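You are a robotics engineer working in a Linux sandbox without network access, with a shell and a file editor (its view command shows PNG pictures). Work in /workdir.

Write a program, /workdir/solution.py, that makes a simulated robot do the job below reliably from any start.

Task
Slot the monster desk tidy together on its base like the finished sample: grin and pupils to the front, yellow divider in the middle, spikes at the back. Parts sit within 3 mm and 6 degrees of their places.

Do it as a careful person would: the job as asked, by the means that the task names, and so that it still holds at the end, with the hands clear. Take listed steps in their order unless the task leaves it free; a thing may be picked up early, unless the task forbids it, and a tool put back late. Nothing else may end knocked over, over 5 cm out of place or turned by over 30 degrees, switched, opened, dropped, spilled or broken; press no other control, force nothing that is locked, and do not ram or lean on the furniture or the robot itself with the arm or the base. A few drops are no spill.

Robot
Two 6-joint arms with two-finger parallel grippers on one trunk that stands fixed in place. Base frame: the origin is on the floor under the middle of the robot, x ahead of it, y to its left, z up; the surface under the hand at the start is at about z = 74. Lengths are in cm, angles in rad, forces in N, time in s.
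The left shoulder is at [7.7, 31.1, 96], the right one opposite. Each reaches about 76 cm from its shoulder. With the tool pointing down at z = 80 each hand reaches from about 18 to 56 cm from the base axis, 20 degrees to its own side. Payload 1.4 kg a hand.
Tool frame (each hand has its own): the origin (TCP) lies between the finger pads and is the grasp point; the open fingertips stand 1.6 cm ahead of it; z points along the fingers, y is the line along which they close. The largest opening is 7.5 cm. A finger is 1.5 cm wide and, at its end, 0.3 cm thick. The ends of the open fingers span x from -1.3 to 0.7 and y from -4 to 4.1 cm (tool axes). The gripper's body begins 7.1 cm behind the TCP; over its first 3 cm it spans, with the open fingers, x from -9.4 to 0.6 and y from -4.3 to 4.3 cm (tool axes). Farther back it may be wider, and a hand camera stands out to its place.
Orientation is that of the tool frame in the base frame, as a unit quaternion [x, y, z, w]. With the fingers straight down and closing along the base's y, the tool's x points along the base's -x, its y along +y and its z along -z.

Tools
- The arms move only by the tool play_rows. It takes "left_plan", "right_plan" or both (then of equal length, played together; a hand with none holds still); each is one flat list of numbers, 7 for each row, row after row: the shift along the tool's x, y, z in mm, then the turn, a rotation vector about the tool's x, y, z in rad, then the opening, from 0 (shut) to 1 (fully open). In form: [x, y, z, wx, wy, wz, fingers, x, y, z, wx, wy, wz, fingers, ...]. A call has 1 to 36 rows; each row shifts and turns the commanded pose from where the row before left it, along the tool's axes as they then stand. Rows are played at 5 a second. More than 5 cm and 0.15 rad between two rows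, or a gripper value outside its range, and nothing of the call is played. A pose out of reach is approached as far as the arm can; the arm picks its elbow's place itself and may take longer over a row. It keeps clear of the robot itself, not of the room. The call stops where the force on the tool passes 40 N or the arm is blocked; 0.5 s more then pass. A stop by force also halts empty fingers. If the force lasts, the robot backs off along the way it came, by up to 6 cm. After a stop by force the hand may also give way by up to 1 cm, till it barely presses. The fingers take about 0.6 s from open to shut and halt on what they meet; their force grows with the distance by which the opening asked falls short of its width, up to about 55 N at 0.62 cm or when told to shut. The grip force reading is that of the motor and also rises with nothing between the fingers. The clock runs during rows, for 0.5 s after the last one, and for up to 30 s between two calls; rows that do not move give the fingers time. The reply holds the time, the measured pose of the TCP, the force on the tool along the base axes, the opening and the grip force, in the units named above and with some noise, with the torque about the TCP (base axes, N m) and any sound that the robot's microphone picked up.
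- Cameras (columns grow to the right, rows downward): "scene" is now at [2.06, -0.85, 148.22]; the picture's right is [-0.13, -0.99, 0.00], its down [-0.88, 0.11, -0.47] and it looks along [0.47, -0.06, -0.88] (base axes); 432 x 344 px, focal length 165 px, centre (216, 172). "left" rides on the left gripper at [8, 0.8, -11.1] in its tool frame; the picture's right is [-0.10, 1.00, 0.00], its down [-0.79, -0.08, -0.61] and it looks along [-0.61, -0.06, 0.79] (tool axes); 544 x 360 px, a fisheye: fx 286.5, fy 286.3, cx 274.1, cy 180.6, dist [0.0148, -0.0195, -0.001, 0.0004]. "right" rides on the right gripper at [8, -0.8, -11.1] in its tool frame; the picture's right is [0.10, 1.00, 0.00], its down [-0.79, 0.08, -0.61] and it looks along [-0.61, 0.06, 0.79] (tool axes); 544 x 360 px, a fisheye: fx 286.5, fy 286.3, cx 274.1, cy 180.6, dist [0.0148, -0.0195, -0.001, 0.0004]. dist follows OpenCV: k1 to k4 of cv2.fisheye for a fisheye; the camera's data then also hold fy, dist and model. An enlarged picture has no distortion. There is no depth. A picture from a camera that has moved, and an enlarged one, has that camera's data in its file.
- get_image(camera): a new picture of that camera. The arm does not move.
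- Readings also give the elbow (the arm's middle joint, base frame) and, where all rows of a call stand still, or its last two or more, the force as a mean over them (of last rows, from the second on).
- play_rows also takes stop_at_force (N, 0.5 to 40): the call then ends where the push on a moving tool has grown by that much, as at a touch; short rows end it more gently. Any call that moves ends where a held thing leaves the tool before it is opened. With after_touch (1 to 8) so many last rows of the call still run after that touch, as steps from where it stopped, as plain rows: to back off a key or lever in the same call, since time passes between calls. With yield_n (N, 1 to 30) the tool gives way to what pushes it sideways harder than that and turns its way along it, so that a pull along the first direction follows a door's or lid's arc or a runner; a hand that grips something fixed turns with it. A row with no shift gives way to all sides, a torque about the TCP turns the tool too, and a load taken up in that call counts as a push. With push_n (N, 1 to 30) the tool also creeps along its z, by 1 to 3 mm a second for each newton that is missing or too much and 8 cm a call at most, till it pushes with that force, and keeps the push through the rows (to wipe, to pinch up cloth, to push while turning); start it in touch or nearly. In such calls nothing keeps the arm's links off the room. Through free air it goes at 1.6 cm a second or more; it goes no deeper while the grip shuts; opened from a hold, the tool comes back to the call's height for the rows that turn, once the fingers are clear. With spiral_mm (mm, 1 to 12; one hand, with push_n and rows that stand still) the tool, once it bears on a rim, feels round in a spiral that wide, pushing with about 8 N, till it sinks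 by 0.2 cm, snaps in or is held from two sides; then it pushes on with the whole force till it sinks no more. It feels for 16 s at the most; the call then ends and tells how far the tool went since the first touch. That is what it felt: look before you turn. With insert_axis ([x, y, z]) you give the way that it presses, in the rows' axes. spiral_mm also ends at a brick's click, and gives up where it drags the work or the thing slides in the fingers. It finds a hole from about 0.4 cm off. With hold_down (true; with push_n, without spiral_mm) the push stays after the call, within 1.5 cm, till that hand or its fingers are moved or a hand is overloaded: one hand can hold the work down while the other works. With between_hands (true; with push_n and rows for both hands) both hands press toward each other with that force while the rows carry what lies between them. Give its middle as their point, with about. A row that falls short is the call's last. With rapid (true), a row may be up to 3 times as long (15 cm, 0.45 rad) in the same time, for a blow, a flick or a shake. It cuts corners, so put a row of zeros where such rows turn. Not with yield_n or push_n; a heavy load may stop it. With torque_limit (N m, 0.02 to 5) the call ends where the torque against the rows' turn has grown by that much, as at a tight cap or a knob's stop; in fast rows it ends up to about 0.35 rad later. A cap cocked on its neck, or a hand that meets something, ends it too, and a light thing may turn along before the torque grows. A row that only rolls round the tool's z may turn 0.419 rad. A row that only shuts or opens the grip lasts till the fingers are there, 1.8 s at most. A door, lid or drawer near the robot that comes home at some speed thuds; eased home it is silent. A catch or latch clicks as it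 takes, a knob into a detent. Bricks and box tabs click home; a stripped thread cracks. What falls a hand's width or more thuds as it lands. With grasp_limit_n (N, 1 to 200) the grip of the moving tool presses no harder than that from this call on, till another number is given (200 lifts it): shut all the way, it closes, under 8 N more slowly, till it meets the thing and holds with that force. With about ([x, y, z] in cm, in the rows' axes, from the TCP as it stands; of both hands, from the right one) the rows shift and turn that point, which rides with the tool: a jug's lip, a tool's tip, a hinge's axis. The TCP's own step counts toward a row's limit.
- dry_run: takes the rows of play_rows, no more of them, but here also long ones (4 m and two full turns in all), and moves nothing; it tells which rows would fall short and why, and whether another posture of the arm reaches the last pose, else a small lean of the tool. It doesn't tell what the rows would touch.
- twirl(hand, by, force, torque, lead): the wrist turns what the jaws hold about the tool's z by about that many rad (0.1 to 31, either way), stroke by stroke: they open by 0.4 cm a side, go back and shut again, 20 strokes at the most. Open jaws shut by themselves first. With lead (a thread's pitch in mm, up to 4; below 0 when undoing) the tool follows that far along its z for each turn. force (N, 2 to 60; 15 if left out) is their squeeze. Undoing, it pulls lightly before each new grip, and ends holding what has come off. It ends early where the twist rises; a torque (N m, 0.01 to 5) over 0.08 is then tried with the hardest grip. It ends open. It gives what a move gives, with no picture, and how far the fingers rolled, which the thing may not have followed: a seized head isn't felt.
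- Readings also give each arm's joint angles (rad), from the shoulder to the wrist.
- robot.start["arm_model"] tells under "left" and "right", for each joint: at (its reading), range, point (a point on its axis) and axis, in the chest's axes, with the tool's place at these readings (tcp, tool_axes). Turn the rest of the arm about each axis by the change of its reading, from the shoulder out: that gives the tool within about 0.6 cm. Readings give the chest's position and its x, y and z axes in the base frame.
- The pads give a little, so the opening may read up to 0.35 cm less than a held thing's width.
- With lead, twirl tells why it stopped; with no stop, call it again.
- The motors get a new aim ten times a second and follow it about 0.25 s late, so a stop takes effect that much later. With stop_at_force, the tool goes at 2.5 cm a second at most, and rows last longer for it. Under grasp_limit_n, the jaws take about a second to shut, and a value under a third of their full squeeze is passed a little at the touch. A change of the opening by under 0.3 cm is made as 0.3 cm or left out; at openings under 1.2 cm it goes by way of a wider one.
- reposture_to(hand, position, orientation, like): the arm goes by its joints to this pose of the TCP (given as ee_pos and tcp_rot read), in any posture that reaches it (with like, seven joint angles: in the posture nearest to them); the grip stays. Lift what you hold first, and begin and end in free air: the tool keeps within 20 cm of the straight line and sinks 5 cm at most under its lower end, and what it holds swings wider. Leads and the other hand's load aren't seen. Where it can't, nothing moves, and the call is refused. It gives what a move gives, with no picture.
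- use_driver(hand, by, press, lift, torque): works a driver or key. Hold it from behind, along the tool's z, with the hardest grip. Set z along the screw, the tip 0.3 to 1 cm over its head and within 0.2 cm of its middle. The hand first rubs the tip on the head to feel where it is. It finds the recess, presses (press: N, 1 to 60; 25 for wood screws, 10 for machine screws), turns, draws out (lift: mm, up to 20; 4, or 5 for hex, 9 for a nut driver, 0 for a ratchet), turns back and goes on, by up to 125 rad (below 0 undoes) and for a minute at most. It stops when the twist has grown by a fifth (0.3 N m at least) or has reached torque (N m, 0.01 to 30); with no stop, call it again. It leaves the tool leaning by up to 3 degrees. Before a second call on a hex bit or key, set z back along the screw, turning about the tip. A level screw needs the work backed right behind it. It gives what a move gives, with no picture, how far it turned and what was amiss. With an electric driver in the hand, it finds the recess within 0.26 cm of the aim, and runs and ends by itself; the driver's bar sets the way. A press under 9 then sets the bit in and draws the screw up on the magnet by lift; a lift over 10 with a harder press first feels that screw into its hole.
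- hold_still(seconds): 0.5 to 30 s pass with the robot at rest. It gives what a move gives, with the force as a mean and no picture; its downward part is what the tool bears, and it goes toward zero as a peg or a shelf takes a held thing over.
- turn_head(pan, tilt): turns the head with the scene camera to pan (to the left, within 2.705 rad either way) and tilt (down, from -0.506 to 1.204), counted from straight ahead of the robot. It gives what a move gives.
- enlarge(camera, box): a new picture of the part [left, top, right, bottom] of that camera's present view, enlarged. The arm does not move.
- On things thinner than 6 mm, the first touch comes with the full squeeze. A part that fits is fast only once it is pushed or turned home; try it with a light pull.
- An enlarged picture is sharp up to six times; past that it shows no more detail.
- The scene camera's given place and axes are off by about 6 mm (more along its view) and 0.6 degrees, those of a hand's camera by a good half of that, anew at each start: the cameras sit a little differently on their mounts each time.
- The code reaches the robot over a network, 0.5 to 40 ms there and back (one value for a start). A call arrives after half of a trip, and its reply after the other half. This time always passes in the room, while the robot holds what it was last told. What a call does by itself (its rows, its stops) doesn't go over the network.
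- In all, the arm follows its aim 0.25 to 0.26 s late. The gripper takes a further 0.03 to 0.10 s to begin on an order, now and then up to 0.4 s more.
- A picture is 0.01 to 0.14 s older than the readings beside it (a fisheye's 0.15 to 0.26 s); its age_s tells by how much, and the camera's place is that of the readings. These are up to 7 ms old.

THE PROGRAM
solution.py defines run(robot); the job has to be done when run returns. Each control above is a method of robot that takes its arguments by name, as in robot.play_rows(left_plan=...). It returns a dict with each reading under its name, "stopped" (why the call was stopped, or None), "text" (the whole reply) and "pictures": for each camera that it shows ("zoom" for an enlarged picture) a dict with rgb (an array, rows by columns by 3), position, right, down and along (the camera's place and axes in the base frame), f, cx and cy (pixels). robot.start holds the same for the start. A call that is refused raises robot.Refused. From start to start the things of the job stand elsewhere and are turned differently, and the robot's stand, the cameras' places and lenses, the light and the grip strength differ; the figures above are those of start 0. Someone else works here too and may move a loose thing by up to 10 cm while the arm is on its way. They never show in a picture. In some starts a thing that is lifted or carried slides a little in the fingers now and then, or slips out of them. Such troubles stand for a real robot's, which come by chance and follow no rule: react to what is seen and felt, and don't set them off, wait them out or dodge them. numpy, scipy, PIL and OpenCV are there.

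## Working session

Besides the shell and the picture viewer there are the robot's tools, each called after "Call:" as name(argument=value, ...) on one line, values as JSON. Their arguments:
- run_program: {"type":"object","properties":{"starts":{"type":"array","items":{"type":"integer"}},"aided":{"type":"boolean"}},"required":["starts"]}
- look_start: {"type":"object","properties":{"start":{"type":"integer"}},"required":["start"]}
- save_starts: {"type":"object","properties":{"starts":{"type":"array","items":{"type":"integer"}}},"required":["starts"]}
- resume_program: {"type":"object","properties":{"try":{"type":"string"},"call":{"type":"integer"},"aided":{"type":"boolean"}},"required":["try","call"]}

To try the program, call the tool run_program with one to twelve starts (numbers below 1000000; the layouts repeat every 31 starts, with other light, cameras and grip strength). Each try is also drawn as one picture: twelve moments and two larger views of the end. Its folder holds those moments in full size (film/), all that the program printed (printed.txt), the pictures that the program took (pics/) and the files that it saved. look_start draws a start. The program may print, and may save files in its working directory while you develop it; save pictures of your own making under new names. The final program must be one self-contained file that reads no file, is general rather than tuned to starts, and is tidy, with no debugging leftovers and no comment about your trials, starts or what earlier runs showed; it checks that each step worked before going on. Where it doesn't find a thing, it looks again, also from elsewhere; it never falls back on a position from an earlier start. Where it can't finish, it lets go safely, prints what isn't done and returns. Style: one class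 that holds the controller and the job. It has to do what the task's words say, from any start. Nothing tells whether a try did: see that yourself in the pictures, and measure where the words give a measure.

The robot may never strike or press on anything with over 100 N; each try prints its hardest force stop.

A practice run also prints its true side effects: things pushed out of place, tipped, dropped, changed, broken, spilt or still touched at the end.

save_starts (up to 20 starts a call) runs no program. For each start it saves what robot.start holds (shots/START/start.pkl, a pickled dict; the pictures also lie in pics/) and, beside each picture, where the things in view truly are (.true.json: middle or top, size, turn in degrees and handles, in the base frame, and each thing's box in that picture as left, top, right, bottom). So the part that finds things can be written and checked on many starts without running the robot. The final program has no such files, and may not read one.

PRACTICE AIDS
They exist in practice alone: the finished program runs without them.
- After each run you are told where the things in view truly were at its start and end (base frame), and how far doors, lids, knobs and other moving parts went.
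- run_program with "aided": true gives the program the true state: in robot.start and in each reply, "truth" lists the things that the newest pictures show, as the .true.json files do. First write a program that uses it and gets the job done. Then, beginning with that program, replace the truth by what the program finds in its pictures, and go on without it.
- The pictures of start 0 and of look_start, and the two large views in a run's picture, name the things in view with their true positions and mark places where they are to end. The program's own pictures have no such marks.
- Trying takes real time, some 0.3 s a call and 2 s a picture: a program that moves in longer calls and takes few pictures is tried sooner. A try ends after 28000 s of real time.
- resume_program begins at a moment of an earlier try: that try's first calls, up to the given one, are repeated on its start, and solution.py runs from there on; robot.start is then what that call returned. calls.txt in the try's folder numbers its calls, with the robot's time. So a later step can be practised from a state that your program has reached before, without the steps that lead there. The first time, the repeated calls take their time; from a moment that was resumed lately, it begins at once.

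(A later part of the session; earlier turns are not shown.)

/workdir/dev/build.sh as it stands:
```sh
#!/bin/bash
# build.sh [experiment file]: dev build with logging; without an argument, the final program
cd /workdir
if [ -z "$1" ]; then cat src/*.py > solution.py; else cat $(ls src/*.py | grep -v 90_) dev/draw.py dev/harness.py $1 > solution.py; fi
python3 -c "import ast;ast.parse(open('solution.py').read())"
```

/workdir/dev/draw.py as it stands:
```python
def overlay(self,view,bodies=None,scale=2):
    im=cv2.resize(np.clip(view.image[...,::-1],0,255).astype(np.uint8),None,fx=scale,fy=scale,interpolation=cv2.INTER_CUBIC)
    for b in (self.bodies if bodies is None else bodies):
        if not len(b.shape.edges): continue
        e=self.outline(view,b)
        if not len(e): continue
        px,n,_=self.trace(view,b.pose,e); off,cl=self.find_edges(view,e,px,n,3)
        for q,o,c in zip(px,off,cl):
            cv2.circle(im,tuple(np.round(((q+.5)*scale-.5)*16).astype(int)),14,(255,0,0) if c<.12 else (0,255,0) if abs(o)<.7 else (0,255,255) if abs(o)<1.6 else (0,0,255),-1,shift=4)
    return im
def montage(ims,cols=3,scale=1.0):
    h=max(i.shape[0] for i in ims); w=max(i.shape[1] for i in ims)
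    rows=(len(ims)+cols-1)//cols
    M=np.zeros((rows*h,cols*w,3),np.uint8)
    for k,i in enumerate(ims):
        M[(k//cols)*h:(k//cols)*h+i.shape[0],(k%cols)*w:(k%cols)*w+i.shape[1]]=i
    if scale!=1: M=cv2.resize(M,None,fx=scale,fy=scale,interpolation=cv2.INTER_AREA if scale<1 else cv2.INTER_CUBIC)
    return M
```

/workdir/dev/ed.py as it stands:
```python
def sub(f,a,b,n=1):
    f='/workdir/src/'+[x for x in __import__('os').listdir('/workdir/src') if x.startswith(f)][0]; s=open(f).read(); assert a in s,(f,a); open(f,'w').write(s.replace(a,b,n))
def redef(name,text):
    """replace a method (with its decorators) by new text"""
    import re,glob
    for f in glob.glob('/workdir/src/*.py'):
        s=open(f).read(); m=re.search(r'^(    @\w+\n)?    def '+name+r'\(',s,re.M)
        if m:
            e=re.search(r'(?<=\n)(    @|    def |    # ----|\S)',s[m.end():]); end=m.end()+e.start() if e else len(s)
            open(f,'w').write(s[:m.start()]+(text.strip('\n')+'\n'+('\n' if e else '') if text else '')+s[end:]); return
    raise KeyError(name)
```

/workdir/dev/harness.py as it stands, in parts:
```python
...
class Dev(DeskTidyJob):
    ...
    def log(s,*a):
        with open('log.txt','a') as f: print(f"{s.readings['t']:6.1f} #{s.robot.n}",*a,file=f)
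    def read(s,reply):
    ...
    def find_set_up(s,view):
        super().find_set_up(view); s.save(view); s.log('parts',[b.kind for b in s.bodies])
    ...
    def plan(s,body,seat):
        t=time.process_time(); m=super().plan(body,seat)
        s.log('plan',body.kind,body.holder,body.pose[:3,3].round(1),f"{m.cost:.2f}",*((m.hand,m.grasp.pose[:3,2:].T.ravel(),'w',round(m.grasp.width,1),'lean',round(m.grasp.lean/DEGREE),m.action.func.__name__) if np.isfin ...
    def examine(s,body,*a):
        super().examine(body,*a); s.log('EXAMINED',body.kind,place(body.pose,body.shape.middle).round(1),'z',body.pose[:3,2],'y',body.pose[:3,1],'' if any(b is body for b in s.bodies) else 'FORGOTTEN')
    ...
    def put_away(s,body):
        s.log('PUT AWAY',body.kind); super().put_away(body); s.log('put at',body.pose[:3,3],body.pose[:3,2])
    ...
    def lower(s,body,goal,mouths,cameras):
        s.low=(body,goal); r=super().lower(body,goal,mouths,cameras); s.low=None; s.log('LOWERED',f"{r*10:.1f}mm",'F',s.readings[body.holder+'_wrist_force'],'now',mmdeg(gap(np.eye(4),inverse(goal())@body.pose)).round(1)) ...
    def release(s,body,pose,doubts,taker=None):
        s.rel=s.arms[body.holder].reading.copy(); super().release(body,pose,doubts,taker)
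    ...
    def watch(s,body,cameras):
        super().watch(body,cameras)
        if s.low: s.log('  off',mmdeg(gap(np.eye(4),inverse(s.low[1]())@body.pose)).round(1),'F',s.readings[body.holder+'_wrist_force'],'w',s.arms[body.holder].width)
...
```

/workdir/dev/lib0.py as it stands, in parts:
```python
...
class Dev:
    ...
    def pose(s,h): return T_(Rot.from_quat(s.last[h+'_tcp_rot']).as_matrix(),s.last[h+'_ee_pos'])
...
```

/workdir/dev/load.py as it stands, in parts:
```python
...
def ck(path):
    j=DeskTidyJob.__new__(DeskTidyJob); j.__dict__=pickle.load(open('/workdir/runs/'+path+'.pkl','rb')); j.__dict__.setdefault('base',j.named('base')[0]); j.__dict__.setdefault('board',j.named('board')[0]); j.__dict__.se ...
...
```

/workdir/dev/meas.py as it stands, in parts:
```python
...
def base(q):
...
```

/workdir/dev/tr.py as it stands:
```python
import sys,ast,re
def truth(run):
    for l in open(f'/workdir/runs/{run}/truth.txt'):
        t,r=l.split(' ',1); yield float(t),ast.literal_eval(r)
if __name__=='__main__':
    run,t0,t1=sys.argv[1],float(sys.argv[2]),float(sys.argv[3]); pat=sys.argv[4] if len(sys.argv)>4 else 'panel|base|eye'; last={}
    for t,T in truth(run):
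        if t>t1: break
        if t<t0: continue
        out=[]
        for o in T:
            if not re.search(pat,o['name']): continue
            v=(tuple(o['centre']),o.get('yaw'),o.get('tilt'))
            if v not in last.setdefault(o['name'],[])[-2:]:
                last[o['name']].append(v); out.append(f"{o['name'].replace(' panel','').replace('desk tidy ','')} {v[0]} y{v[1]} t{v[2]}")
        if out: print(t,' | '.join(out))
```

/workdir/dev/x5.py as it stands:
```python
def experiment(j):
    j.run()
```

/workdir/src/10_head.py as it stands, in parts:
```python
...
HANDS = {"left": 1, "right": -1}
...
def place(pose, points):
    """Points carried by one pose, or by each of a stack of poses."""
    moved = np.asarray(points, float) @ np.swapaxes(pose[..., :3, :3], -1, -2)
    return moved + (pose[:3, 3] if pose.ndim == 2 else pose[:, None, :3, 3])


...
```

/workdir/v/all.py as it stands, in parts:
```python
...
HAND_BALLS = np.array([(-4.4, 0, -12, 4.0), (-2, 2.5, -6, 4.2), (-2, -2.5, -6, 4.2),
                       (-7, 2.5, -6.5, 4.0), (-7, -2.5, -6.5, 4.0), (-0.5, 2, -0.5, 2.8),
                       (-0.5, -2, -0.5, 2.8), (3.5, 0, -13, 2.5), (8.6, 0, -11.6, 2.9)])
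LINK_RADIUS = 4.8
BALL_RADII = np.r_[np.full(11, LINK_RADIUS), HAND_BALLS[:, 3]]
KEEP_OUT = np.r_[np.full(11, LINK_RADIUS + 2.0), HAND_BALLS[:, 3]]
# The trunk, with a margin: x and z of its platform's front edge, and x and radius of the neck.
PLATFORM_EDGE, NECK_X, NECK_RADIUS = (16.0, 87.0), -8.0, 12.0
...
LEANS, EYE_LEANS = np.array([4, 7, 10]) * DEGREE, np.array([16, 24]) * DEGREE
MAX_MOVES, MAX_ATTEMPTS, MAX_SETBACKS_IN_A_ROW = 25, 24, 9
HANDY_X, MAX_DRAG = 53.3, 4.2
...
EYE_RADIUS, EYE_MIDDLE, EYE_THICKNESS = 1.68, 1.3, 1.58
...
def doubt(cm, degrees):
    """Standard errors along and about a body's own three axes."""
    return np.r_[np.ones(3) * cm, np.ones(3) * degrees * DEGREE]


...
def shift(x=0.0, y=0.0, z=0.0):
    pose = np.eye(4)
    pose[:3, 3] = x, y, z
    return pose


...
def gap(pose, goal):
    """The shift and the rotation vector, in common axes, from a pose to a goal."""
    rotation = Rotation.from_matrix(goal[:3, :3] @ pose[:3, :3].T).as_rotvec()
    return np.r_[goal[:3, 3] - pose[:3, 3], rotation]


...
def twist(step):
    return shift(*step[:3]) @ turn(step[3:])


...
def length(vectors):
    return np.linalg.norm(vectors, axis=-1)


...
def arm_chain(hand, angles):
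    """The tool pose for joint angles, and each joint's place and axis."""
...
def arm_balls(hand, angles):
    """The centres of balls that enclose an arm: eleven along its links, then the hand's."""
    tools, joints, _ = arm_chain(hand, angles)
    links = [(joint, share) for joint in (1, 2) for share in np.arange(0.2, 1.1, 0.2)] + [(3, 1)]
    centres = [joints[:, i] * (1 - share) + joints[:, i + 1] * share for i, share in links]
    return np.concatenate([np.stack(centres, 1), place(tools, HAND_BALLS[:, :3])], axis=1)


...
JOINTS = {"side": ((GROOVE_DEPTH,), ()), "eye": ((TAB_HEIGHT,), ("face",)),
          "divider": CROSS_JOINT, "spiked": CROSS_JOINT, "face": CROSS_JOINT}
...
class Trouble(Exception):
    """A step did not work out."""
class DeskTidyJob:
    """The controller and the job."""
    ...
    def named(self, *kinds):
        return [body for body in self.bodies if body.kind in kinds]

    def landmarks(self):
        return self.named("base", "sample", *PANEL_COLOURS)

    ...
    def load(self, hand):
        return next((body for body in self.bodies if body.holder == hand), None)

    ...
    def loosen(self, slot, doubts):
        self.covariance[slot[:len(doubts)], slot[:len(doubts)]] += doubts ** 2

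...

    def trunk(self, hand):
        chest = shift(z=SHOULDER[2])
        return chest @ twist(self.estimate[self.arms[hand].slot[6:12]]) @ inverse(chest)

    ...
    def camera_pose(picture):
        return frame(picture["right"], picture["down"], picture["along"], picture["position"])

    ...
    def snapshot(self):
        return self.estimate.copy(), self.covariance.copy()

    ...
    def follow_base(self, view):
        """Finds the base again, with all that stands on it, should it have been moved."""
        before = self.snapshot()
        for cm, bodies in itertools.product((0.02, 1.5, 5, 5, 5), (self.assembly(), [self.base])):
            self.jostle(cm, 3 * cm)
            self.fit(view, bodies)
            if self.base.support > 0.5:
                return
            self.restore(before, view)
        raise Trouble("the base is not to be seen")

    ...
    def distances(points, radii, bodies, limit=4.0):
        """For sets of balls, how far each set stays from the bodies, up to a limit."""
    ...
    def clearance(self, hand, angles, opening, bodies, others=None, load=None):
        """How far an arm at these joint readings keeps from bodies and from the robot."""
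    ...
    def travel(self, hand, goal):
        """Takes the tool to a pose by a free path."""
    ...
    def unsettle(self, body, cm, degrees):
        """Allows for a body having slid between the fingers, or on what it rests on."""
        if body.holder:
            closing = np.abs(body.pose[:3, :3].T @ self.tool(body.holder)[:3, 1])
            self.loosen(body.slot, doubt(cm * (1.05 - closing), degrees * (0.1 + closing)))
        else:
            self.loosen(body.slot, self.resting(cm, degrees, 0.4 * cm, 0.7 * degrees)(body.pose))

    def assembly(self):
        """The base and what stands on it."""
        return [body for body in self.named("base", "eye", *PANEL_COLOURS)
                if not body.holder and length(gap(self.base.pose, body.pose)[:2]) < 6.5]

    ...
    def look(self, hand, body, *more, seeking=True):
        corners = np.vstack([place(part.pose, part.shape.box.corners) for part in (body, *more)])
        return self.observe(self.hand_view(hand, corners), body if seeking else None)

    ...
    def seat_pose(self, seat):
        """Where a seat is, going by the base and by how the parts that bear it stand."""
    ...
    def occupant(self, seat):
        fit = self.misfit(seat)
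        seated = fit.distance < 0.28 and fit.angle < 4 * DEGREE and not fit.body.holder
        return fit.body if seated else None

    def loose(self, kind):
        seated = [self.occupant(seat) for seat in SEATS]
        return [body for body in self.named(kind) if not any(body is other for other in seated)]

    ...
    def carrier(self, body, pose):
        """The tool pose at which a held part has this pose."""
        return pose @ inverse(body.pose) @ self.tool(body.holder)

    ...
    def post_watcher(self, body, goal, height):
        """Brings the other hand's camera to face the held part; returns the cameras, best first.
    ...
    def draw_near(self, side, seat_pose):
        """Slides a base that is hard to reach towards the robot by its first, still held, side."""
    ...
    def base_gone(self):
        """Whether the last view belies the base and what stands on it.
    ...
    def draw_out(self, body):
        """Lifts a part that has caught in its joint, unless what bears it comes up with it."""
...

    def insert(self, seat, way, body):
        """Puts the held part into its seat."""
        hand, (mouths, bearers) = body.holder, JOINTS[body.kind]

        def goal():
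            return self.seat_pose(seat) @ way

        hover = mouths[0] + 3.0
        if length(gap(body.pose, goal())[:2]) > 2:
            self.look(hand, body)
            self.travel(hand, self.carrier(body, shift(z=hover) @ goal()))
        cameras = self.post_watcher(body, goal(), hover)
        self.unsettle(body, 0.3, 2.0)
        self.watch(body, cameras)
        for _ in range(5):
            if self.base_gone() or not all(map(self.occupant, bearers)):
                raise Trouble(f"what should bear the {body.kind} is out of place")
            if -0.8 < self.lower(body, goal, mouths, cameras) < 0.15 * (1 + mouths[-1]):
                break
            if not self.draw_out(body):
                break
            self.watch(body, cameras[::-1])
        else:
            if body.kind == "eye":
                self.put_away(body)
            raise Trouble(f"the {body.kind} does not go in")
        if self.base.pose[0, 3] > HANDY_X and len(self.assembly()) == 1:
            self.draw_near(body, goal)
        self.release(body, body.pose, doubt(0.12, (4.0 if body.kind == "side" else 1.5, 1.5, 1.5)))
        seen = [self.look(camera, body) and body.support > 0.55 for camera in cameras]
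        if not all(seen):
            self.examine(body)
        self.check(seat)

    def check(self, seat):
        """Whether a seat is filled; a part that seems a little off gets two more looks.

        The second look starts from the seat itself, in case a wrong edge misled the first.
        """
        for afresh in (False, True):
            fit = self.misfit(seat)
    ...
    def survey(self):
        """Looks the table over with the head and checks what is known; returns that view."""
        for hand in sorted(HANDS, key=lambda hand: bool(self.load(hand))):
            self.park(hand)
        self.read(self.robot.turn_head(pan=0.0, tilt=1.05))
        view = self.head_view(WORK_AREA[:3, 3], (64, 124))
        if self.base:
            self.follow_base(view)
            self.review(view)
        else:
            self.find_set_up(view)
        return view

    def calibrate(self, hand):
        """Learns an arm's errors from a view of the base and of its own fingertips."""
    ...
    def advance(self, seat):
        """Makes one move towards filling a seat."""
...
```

```bash
cd /workdir && python3 dev/tr.py 054_start4344 0 760 'sample|finish|jumper' | cut -c1-200 | head; grep -E "None cam" runs/054_start4344/log.txt | cut -c1-100; cat > v/a2.py <<'E'
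import sys
sys.path.insert(0,'/workdir/dev')
from load import *
j=ck('054_start4344/ck439')
a=j.arms['right']; print(a.angles, a.reading)
B=arm_balls('right',a.angles[None])[0]; print(np.c_[B,BALL_RADII])
for b in j.bodies: print(b.kind,b.pose[:3,3], j.distances(B[:,None],np.zeros(1),[b],12).round(1)[4:13])
print(j.readings['right_elbow'], j.readings['right_joint angles'])
E
python3 v/a2.py
```

```text
0.0 red jumper (53.3, -54.9, 76.7) yNone tNone | finished desk tidy (58.3, -20.5, 81.6) y-90.0 t0
612.8 finished desk tidy (58.6, -20.3, 81.6) y-90.0 t0
614.2 finished desk tidy (58.7, -20.1, 81.6) y-90.0 t0
637.1 finished desk tidy (58.6, -20.0, 81.6) y-90.0 t0
640.4 finished desk tidy (58.8, -19.8, 81.6) y-90.0 t0
641.7 finished desk tidy (58.9, -19.8, 81.6) y-90.0 t0
643.2 finished desk tidy (58.9, -19.7, 81.6) y-90.0 t0
677.2 finished desk tidy (59.0, -19.7, 81.6) y-90.0 t0
  73.8 #33     look 12 None cam 3.2mm 0.39d sam:1088/0.92 sid:172/0.99 sid:127/0.98 spi:225/1.00 div
 629.3 #448     look 187 None cam 0.3mm 0.02d sam:1090/0.12 sid:98/0.99 sid:76/0.99 spi:194/0.95 div
 660.7 #471     look 190 None cam 0.1mm 0.01d sam:1091/0.09 sid:98/0.99 sid:76/0.97 spi:194/0.95 div
[0.12 0.88 1.52 0.96 1.01 0.97] [[ -0.54   0.81  -0.24  41.08]
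 [  0.64   0.58   0.51 -13.87]
 [  0.55   0.12  -0.83  80.4 ]
 [  0.     0.     0.     1.  ]]
[[ 12.02 -29.29  99.38   4.8 ]
 [ 16.05 -28.82 102.75   4.8 ]
 [ 20.08 -28.34 106.13   4.8 ]
 [ 24.11 -27.87 109.5    4.8 ]
 [ 28.15 -27.39 112.88   4.8 ]
 [ 32.32 -26.9  110.09   4.8 ]
 [ 36.5  -26.41 107.31   4.8 ]
 [ 40.68 -25.92 104.53   4.8 ]
 [ 44.86 -25.43 101.74   4.8 ]
 [ 49.03 -24.93  98.96   4.8 ]
 [ 47.47 -25.12  91.74   4.8 ]
 [ 46.35 -22.77  87.91   4.  ]
 [ 45.62 -16.74  84.57   4.2 ]
 [ 41.59 -19.64  83.96   4.2 ]
 [ 48.45 -20.18  82.24   4.  ]
 [ 44.42 -23.08  81.63   4.  ]
 [ 43.08 -13.28  80.78   2.8 ]
 [ 39.86 -15.6   80.3    2.8 ]
 [ 42.32 -18.24  93.07   2.5 ]
 [ 39.23 -14.28  94.71   2.9 ]]
sample [ 58.35 -20.41  74.9 ] [12 12 12 12 12 11  6  6  7]
side [50.8   7.07 75.6 ] [12 12 12 12 12 12 12 12 12]
stand [45.05 29.73 74.9 ] [12 12 12 12 12 12 12 12 12]
side [50.86 17.09 75.6 ] [12 12 12 12 12 12 12 12 12]
stand [44.75 44.42 74.9 ] [12 12 12 12 12 12 12 12 12]
spiked [54.84 12.05 76.29] [12 12 12 12 12 12 12 12 12]
stand [57.24 45.47 74.9 ] [12 12 12 12 12 12 12 12 12]
divider [50.84 12.09 76.3 ] [12 12 12 12 12 12 12 12 12]
stand [60.86 29.93 74.9 ] [12 12 12 12 12 12 12 12 12]
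face [46.77 12.09 76.3 ] [12 12 12 12 12 12 12 12 12]
stand [46.38 -5.29 74.9 ] [12 12 12 12 12 12 12 12  8]
base [50.81 12.11 74.9 ] [12 12 12 12 12 12 12 12 12]
board [49.68 12.12 74.9 ] [12 12 12 12 12 12 12 12  9]
room [49.83 12.24 74.9 ] [12 12 12 12 12 12 12 12 10]
eye [ 37.79 -10.99  75.72] [12 12 12 12 12 12 12 12  7]
eye [46.83 14.73 84.3 ] [12 12 12 12 12 12 12 12 12]
[28.11, -27.4, 112.9] [0.117, 0.876, 0.0, 1.518, 0.962, 1.011, 0.965]
```

View /workdir/runs/054_start4344/film/10_661s.png

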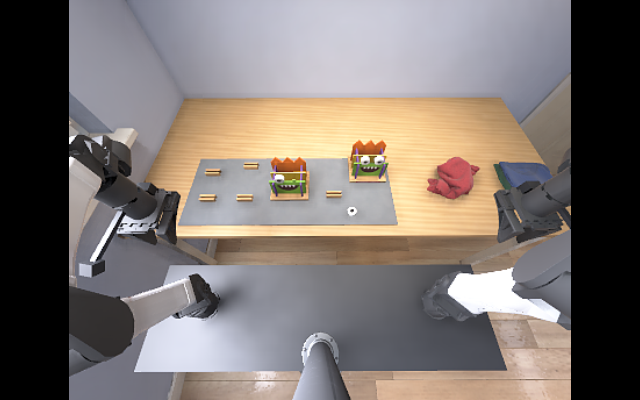

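```bash
cd /workdir && sed -n '/^def arm_chain/,/^$/p' src/10_head.py; sed -n 25,39p src/10_head.py; sed -n '/^def gripper_probes/,/^$/p' src/10_head.py; cat > v/a3.py <<'E'
import sys,json
sys.path.insert(0,'/workdir/dev')
from load import *
st=pickle.load(open('/workdir/shots/0/start.pkl','rb'))
class R: start=st
j=DeskTidyJob(R)
p=st['pictures']['scene']; S=5
im=cv2.resize(p['rgb'][...,::-1],None,fx=S,fy=S,interpolation=cv2.INTER_CUBIC)
cam=j.camera_pose(p)
for h in HANDS:
    B=arm_balls(h,j.arms[h].angles[None])[0]
    L=place(inverse(cam),B)
    for i,(l,r) in enumerate(zip(L,BALL_RADII)):
        if i in (9,10,11,18,19):
            c=(l[:2]/l[2]*p['f']+(p['cx'],p['cy']))*S
            cv2.circle(im,tuple(c.astype(int)),int(r/l[2]*p['f']*S),(0,255,0) if i<11 else (0,0,255),1)
cv2.imwrite('/workdir/v/m.png',np.hstack([im[500:1300,:650],im[500:1300,-750:-100]]))
E
python3 v/a3.py
```

```text
def arm_chain(hand, angles):
    """The tool pose for joint angles, and each joint's place and axis."""
    side = HANDS[hand]
    heading, lift, bend, flex, swing, roll = np.moveaxis(angles, -1, 0)
    outward, sideways = arm_plane(-side * heading)
    last = link(lift + bend + flex, outward)
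    joints = SHOULDER * (1, side, 1) + np.cumsum(np.stack(
        [0 * last, SHOULDER_OFFSET * outward, UPPER_ARM * link(lift, outward),
         FOREARM * link(lift + bend - ELBOW_KINK, outward), WRIST_LINK * last, 0 * last], -2), -2)
    ahead = np.sin(swing)[..., None] * last - side * np.cos(swing)[..., None] * sideways
    unrolled = np.cross(sideways, last)
    across = (np.cos(roll)[..., None] * unrolled
              - side * np.sin(roll)[..., None] * np.cross(ahead, unrolled))
    tools = np.tile(np.eye(4), angles.shape[:-1] + (1, 1))
    tools[..., :3, :] = np.stack([across, np.cross(ahead, across), ahead, joints[..., 5, :]
                                  + TOOL_OFFSET * across + TOOL_LENGTH * ahead], -1)
    axes = [0 * last - side * Z, sideways, sideways, sideways, -side * unrolled, -side * ahead]
    return tools, joints, np.stack(axes, -2)

OTHER = {"left": "right", "right": "left"}

# The arms.
SHOULDER = np.array([6.0, 30.0, 96.0])
SHOULDER_OFFSET, UPPER_ARM, FOREARM, ELBOW_KINK = 2.0, 26.4, 25.22, 0.24
WRIST_LINK, TOOL_LENGTH, TOOL_OFFSET = 7.39, 16.63, 4.4
JOINT_RANGE = np.array([[-2.583, 3.019], [-1.536, 2.059], [0.035, 3.054],
                        [-1.536, 1.536], [0.035, 3.107], [-2.059, 2.059]])
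JOINT_PACE = np.array([32, 32, 28, 22, 22, 16])
MAX_STRETCH, MAX_OPENING, FINGERTIP = 51.0, 7.5, 1.6
TOOL_DOWN = np.diag([-1.0, 1.0, -1.0, 1.0])
# A finger's straight edge, and its sections along the tool: z, the other edge and the thickness.
FINGER_EDGE = 0.65
FINGER = [(1.55, -0.53, 0.29), (-0.2, -1.96, 0.57), (-4.2, -6.4, 2.8), (-5.2, -9.5, 3.0),
          (-6.0, -9.5, 3.0)]
def gripper_probes(opening):
    """Points and balls, as x, y, z and radius, that stand for the gripper and its camera."""
    solids = gripper_shape(opening).solids
    tips = [piece for piece in solids if piece.corners[:, 2].max() > -1]
    points = np.vstack([skin(tips, 0.55), skin(solids, 1.5)])
    camera = [(8.6, 0, -11.6, 2.7), (5.5, 0, -13.0, 1.8), (2.5, 0, -13.0, 1.8)]
    return np.vstack([np.c_[points, np.zeros(len(points))], camera])
```

View /workdir/v/m.png

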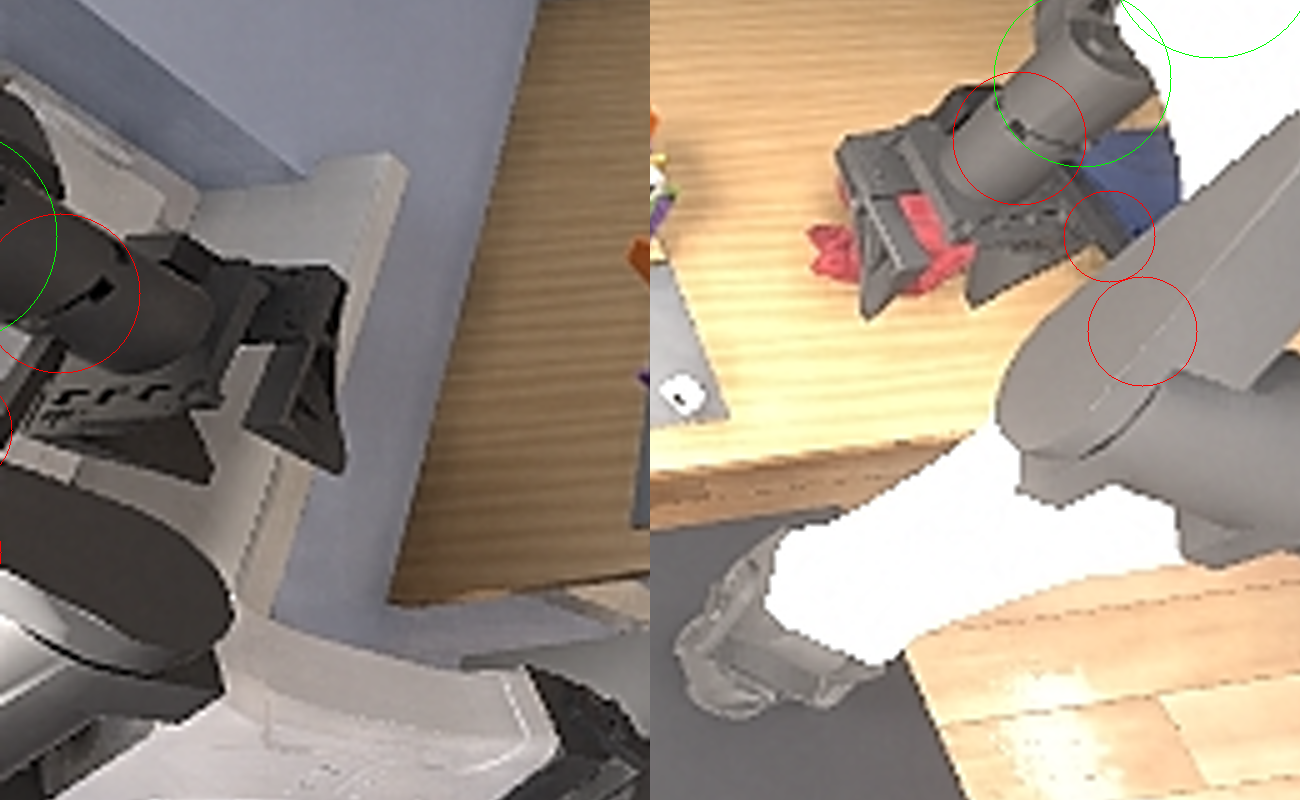

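```bash
cd /workdir && cat > v/a3.py <<'E'
import sys,json
sys.path.insert(0,'/workdir/dev')
from load import *
ims=[]
for n in (0,3):
  st=pickle.load(open(f'/workdir/shots/{n}/start.pkl','rb'))
  class R: start=st
  j=DeskTidyJob(R)
  p=st['pictures']['scene']; S=5
  im=cv2.resize(p['rgb'][...,::-1],None,fx=S,fy=S,interpolation=cv2.INTER_CUBIC)
  cam=j.camera_pose(p); cs={}
  for h in HANDS:
    B=arm_balls(h,j.arms[h].angles[None])[0]
    T,J,A=arm_chain(h,j.arms[h].angles); print(h,J[3:5],A[4])
    o=-HANDS[h]*A[4]
    pts=[(B[9],4.8),(B[10],4.8),(J[4]+5.5*o,4.0),(J[4]-5.5*o,1.0)]
    for i,(P,r) in enumerate(pts):
        l=place(inverse(cam),P)
        c=(l[:2]/l[2]*p['f']+(p['cx'],p['cy']))*S
        cv2.circle(im,tuple(c.astype(int)),int(r/l[2]*p['f']*S),(0,255,0) if i<2 else (0,0,255),1)
        if i==1: cs[h]=c.astype(int)
  im=cv2.copyMakeBorder(im,300,300,300,300,cv2.BORDER_CONSTANT)
  ims.append(np.hstack([im[c[1]+50:c[1]+450,c[0]+75:c[0]+525] for c in cs.values()]))
cv2.imwrite('/workdir/v/m.png',np.vstack(ims))
E
python3 v/a3.py; grep -n -E "BALL_RADII|KEEP_OUT|arm_balls|balls\[" src/*.py
```

```text
left [[ 30.45  46.51 125.66]
 [ 30.5   46.55 118.27]] [0.83 0.56 0.01]
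right [[ 30.9  -45.95 123.55]
 [ 30.95 -45.98 116.16]] [-0.84  0.54 -0.01]
left [[ 29.64  47.2  120.56]
 [ 29.69  47.23 113.17]] [0.81 0.59 0.01]
right [[ 36.06 -10.37 120.67]
 [ 35.92 -10.46 113.28]] [-0.84 -0.55  0.02]
src/10_head.py:45:BALL_RADII = np.r_[np.full(11, LINK_RADIUS), HAND_BALLS[:, 3]]
src/10_head.py:46:KEEP_OUT = np.r_[np.full(11, LINK_RADIUS + 2.0), HAND_BALLS[:, 3]]
src/10_head.py:379:def arm_balls(hand, angles):
src/50_motion.py:78:        probes, balls = gripper_probes(round(opening, 1)), arm_balls(hand, angles)
src/50_motion.py:82:        from_upper_arm = length(balls[:, 11:, None] - balls[:, None, :4]) - HAND_BALLS[:, 3:]
src/50_motion.py:84:                self.distances(balls[:, 6:11], np.full(5, LINK_RADIUS), bodies),
src/50_motion.py:85:                (length(np.maximum(balls[..., ::2] - PLATFORM_EDGE, 0)) - BALL_RADII).min(axis=1),
src/50_motion.py:86:                (length(balls[..., :2] - (NECK_X, 0)) - BALL_RADII).min(axis=1) - NECK_RADIUS,
src/50_motion.py:89:            gaps.append(room_between(balls, arm_balls(OTHER[hand], other[None])[0], KEEP_OUT))
src/60_plan.py:113:                room = room_between(balls, balls[index], HAND_BALLS[:, 3])
```

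View /workdir/v/m.png

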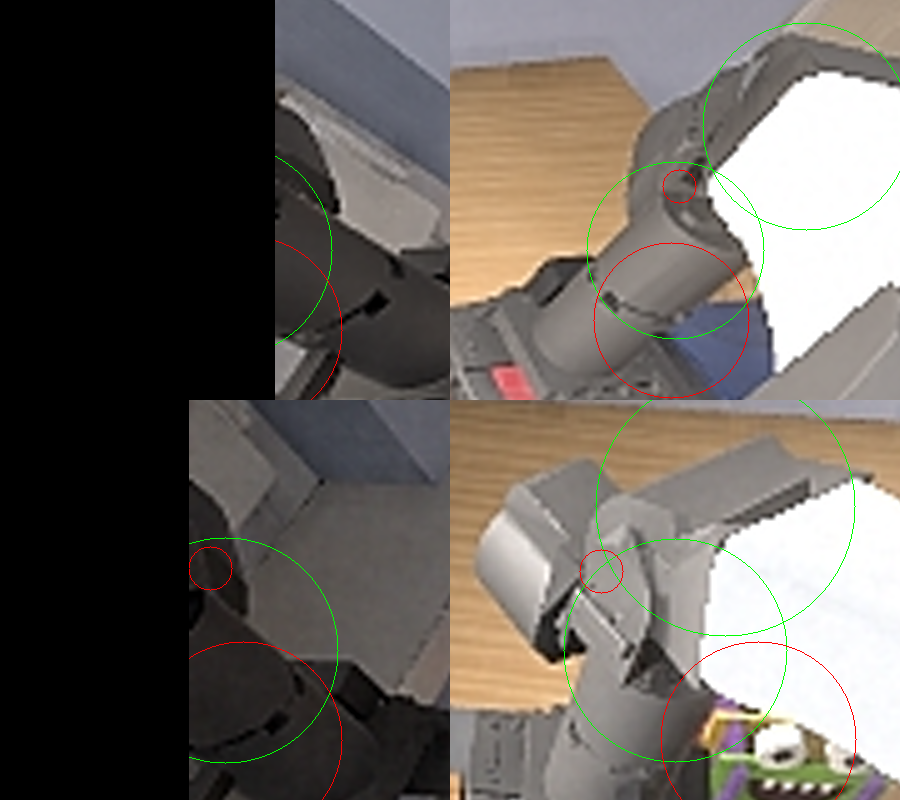

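```bash
cd /workdir && cp -r src bak/src_054 && cat > v/e.py <<'E'
exec(open('/workdir/dev/ed.py').read())
sub('10','''LINK_RADIUS = 4.8
BALL_RADII = np.r_[np.full(11, LINK_RADIUS), HAND_BALLS[:, 3]]
KEEP_OUT = np.r_[np.full(11, LINK_RADIUS + 2.0), HAND_BALLS[:, 3]]
''','''LINK_RADIUS, MOTOR_OFFSET, MOTOR_RADIUS = 4.8, 7.0, 4.3
BALL_RADII = np.r_[np.full(11, LINK_RADIUS), MOTOR_RADIUS, HAND_BALLS[:, 3]]
KEEP_OUT = np.r_[BALL_RADII[:11] + 2.0, BALL_RADII[11:]]
''')
sub('10','''    """The centres of balls that enclose an arm: eleven along its links, then the hand's."""
    tools, joints, _ = arm_chain(hand, angles)''','''    """The centres of the balls round an arm: eleven on its links, its wrist motor's, the hand's."""
    tools, joints, axes = arm_chain(hand, angles)''')
sub('10','''for i, share in links]
    return np.concatenate''','''for i, share in links]
    centres.append(joints[:, 4] + HANDS[hand] * MOTOR_OFFSET * axes[:, 4])
    return np.concatenate''')
sub('50','balls[:, 11:, None]','balls[:, 12:, None]')
sub('50','self.distances(balls[:, 6:11], np.full(5, LINK_RADIUS), bodies)','self.distances(balls[:, 6:12], BALL_RADII[6:12], bodies)')
sub('20','''    def trunk(self, hand):''','''    def anchor_anew(self, body):
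        """Moves a body's estimate into its anchor, since the filter is linear round that."""
        body.anchor = body.anchor @ twist(self.estimate[body.slot])
        self.estimate[body.slot] = 0

    def trunk(self, hand):''')
sub('70','''            self.find_set_up(view)
        return view''','''            self.find_set_up(view)
        for body in self.landmarks():
            self.anchor_anew(body)
        return view''')
sub('40','''        """Finds the base again, with all that stands on it, should it have been moved."""
        before = self.snapshot()''','''        """Finds the base again, with all that stands on it, should it have been moved."""
        if self.setbacks > 1:
            self.loosen(self.base.slot, doubt((0.2, 0.2, 0), (0, 0, 1)))
        before = self.snapshot()''')
redef('insert','''
    def insert(self, seat, way, body):
        """Puts the held part into its seat.

        Pressing bends the arm forwards, so an eye that is held by its rim is aimed a little short
        of its tab, by another amount at each try.
        """
        hand, (mouths, bearers) = body.holder, JOINTS[body.kind]
        shortfalls = SHORTFALLS * (self.arms[hand].width > EYE_THICKNESS + 1)

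        def goal(shortfall=0.0):
            pose = self.seat_pose(seat) @ way
            return pose @ shift(y=-shortfall * (gap(pose, body.pose)[2] > mouths[0] - 0.4))

        hover = mouths[0] + 3.0
        if length(gap(body.pose, goal())[:2]) > 2:
            self.look(hand, body)
            self.travel(hand, self.carrier(body, shift(z=hover) @ goal()))
        cameras = self.post_watcher(body, goal(), hover)
        self.unsettle(body, 0.3, 2.0)
        self.watch(body, cameras)
        for shortfall in shortfalls:
            if self.base_gone() or not all(map(self.occupant, bearers)):
                raise Trouble(f"what should bear the {body.kind} is out of place")
            height = self.lower(body, functools.partial(goal, shortfall), mouths, cameras)
            if -0.8 < height < 0.15 * (1 + mouths[-1]) or not self.draw_out(body):
                break
            self.watch(body, cameras[::-1])
        else:
            if body.kind == "eye":
                self.put_away(body)
            raise Trouble(f"the {body.kind} does not go in")
        if self.base.pose[0, 3] > HANDY_X and len(self.assembly()) == 1:
            self.draw_near(body, goal)
        self.release(body, body.pose, doubt(0.12, (4.0 if body.kind == "side" else 1.5, 1.5, 1.5)))
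        seen = [self.look(camera, body) and body.support > 0.55 for camera in cameras]
        if not all(seen):
            self.examine(body)
        self.check(seat)
''')
sub('10','MAX_MOVES,','SHORTFALLS = np.array([0.06, 0.14, -0.06, 0.2, 0.1])\nMAX_MOVES,')
E
python3 v/e.py && python3 v/a2.py | sed -n '16p;26p' ; cat > v/a4.py <<'E'
import sys
sys.path.insert(0,'/workdir/dev')
from load import *
j=ck('054_start4344/ck439'); a=j.arms['right']
print(j.clearance('right',a.angles[None],4.5,j.named('sample')))
j=ck('054_start4344/ck427'); e=j.loose('eye')[0]; m=j.plan(e,'right eye'); print(m.cost,m.hand,m.grasp.pose[:3,2],m.action.func.__name__)
E
python3 v/a4.py; grep -n -A12 "def lower" dev/harness.py | cut -c1-220
```

```text
 [ 54.26 -24.32  90.25   4.3 ]
sample [ 58.35 -20.41  74.9 ] [12 12 12 12 12 11  6  3  6]
[-1.08]
4.706774376085175 right [-0.    0.97 -0.26] insert
65:    def lower(s,body,goal,mouths,cameras):
66-        s.low=(body,goal); r=super().lower(body,goal,mouths,cameras); s.low=None; s.log('LOWERED',f"{r*10:.1f}mm",'F',s.readings[body.holder+'_wrist_force'],'now',mmdeg(gap(np.eye(4),inverse(goal())@body.pose)).round(
67-    def release(s,body,pose,doubts,taker=None):
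68-        s.rel=s.arms[body.holder].reading.copy(); super().release(body,pose,doubts,taker)
69-    low=None; rel=None
70-    def watch(s,body,cameras):
71-        super().watch(body,cameras)
72-        if s.low: s.log('  off',mmdeg(gap(np.eye(4),inverse(s.low[1]())@body.pose)).round(1),'F',s.readings[body.holder+'_wrist_force'],'w',s.arms[body.holder].width)
73-def checkpoint(j):
74-    d={k:v for k,v in j.__dict__.items() if k not in('robot','low')}; pickle.dump(d,open(f'ck{j.robot.n}.pkl','wb'))
75-def resume(robot,path):
76-    j=Dev.__new__(Dev); j.__dict__=pickle.load(open(path,'rb')); j.robot=Counter(robot); j.robot.n=int(path.split('ck')[-1][:-4]); return j
77-def run(robot):
```

```bash
cd /workdir && cat > dev/x14.py <<'E'
RESUME='/workdir/runs/054_start4383/ck429.pkl'
def experiment(j):
    j.anchor_anew(j.base)
    for seat in ('right eye',)*2:
        try:
            if not j.occupant(seat): j.advance(seat)
        except Trouble as e:
            j.log('TROUBLE',e); j.setbacks+=1
E
dev/build.sh dev/x14.py
```

```text
(no output)
```

Call:
resume_program(try="054_start4383", call=429, aided=true)

```text
start 4383: the program ran to its end; ended at 663 s after 47 calls; force stops 0; side effects: none; picture: runs/055_start4383/film.png
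truly, at the start (base frame, cm): side panel middle [39.5, 9.5, 79.2], turned -90.0 degrees; side panel middle [39.5, 24.0, 79.2], turned -90.0 degrees; spiked panel middle [52.0, 25.0, 80.9], turned -90.0 degrees; divider panel middle [55.5, 9.5, 78.9], turned -90.0 degrees; face panel middle [41.0, -25.5, 79.5], turned -90.0 degrees; wooden eye middle [29.0, -40.1, 76.4], turned -5.0 degrees; wooden eye middle [25.0, -20.6, 74.8], turned 75.0 degrees; desk tidy base middle [45.5, -8.0, 75.6], turned -90.0 degrees; desk tidy project board middle [44.5, -8.0, 75.4], turned -90.0 degrees; finished desk tidy middle [53.3, -40.5, 81.6], turned -90.0 degrees
truly, at the end (base frame, cm): side panel middle [46.0, -12.9, 79.9], turned -180.0 degrees; side panel middle [45.9, -2.9, 79.9], turned 0.0 degrees; spiked panel middle [49.9, -7.9, 82.3], turned -90.0 degrees; divider panel middle [45.9, -7.9, 80.3], turned -90.0 degrees; face panel middle [41.9, -7.9, 80.9], turned -90.0 degrees; wooden eye middle [41.9, -5.4, 85.8], turned -90.0 degrees; wooden eye middle [41.9, -10.5, 85.8], turned -90.0 degrees; desk tidy base middle [45.9, -8.0, 75.6], turned -90.0 degrees; desk tidy project board middle [44.5, -8.0, 75.4], turned -90.0 degrees; finished desk tidy middle [53.3, -40.5, 81.6], turned -90.0 degrees
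```

```bash
cd /workdir && grep -E " off |LOWERED|TROUBLE|FASTEN|plan" runs/055_start4383/log.txt | cut -c1-150; python3 dev/tr.py 055_start4383 640 665 'eye|face' | cut -c1-160 | tail -12
```

```text
 600.0 #429 plan eye None [ 33.5 -45.3  75.9] 3.77 right [ 0.    0.92 -0.38  0.   -1.25  1.82] w 3.4 lean 0 insert cpu 0.2
 640.6 #449   off [-1.   0.4 28.8  0.3 -0.   0.3] F [-1.0, -0.1, 0.4] w 3.29
 642.3 #452   off [-0.4  0.1 22.1  0.3 -0.   0.2] F [0.0, -0.1, 0.3] w 3.29
 644.0 #455   off [ 0.4 -0.7 16.9 -0.2 -0.1 -0.1] F [-0.5, -0.1, 0.8] w 3.29
 645.8 #458   off [-0.5  0.4 13.9 -0.  -0.  -0.1] F [-0.4, -0.6, 1.3] w 3.29
 647.6 #460   off [ 0.4 -0.2 10.5  0.1 -0.1 -0.2] F [-0.4, -0.3, 1.1] w 3.29
 649.0 #462   off [-0.  -0.3  7.2  0.4 -0.1 -0.2] F [-0.3, -0.7, 0.8] w 3.29
 650.6 #464   off [-0.1 -0.7  0.5  0.1  0.1  0.2] F [0.1, 0.1, 0.3] w 3.29
 652.1 #466   off [-0.6  0.4  0.3  1.   0.8 -0.1] F [-3.3, -1.4, 4.0] w 3.29
 654.0 #468   off [-0.6  0.8  0.3  1.3  0.9 -0.5] F [-3.0, -2.1, 3.3] w 3.29
 655.8 #470   off [-0.4  0.8  0.2  1.1  0.9 -0.7] F [-4.1, -1.7, 5.7] w 3.29
 658.0 #471 LOWERED 0.2mm F [-2.5, -0.4, 1.4] now [-0.2  1.8  1.4  1.5  1.  -1.1]
 662.6 #476 FASTEN eye [-0.7 -0.4  0.6  0.5  1.7  0.4]
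645.8 wooden eye (41.5, -10.6, 87.2) y-90.0 t2
645.8 wooden eye (41.5, -5.5, 85.8) y-90.0 t0
647.6 wooden eye (41.5, -10.7, 86.9) y-90.0 t3
649.0 face (41.6, -8.1, 80.9) y-90.0 t0 | wooden eye (41.6, -10.6, 86.5) y-90.0 t2
649.0 wooden eye (41.5, -5.5, 85.8) y-90.0 t0
650.6 wooden eye (41.5, -10.6, 85.9) y-89.0 t2
652.1 face (41.7, -8.0, 80.9) y-90.0 t1 | wooden eye (41.7, -5.4, 85.8) y-90.0 t1 | wooden eye (41.8, -10.6, 85.9) y-90.0 t2
654.0 face (41.8, -8.0, 80.9) y-90.0 t1 | wooden eye (41.9, -5.4, 85.8) y-90.0 t1 | wooden eye (41.9, -10.5, 85.8) y-90.0 t2
655.8 face (41.9, -7.9, 80.9) y-90.0 t1 | wooden eye (42.0, -10.5, 85.8) y-90.0 t2
655.8 wooden eye (41.9, -5.4, 85.8) y-90.0 t1
658.0 face (42.0, -7.9, 80.9) y-90.0 t1 | wooden eye (42.0, -5.3, 85.8) y-90.0 t1 | wooden eye (42.1, -10.5, 85.9) y-90.0 t2
659.3 face (41.9, -7.9, 80.9) y-90.0 t0 | wooden eye (41.9, -5.4, 85.8) y-90.0 t0 | wooden eye (41.9, -10.5, 85.8) y-90.0 t0
```

```bash
cd /workdir && dev/build.sh dev/x5.py
```

```text
(no output)
```

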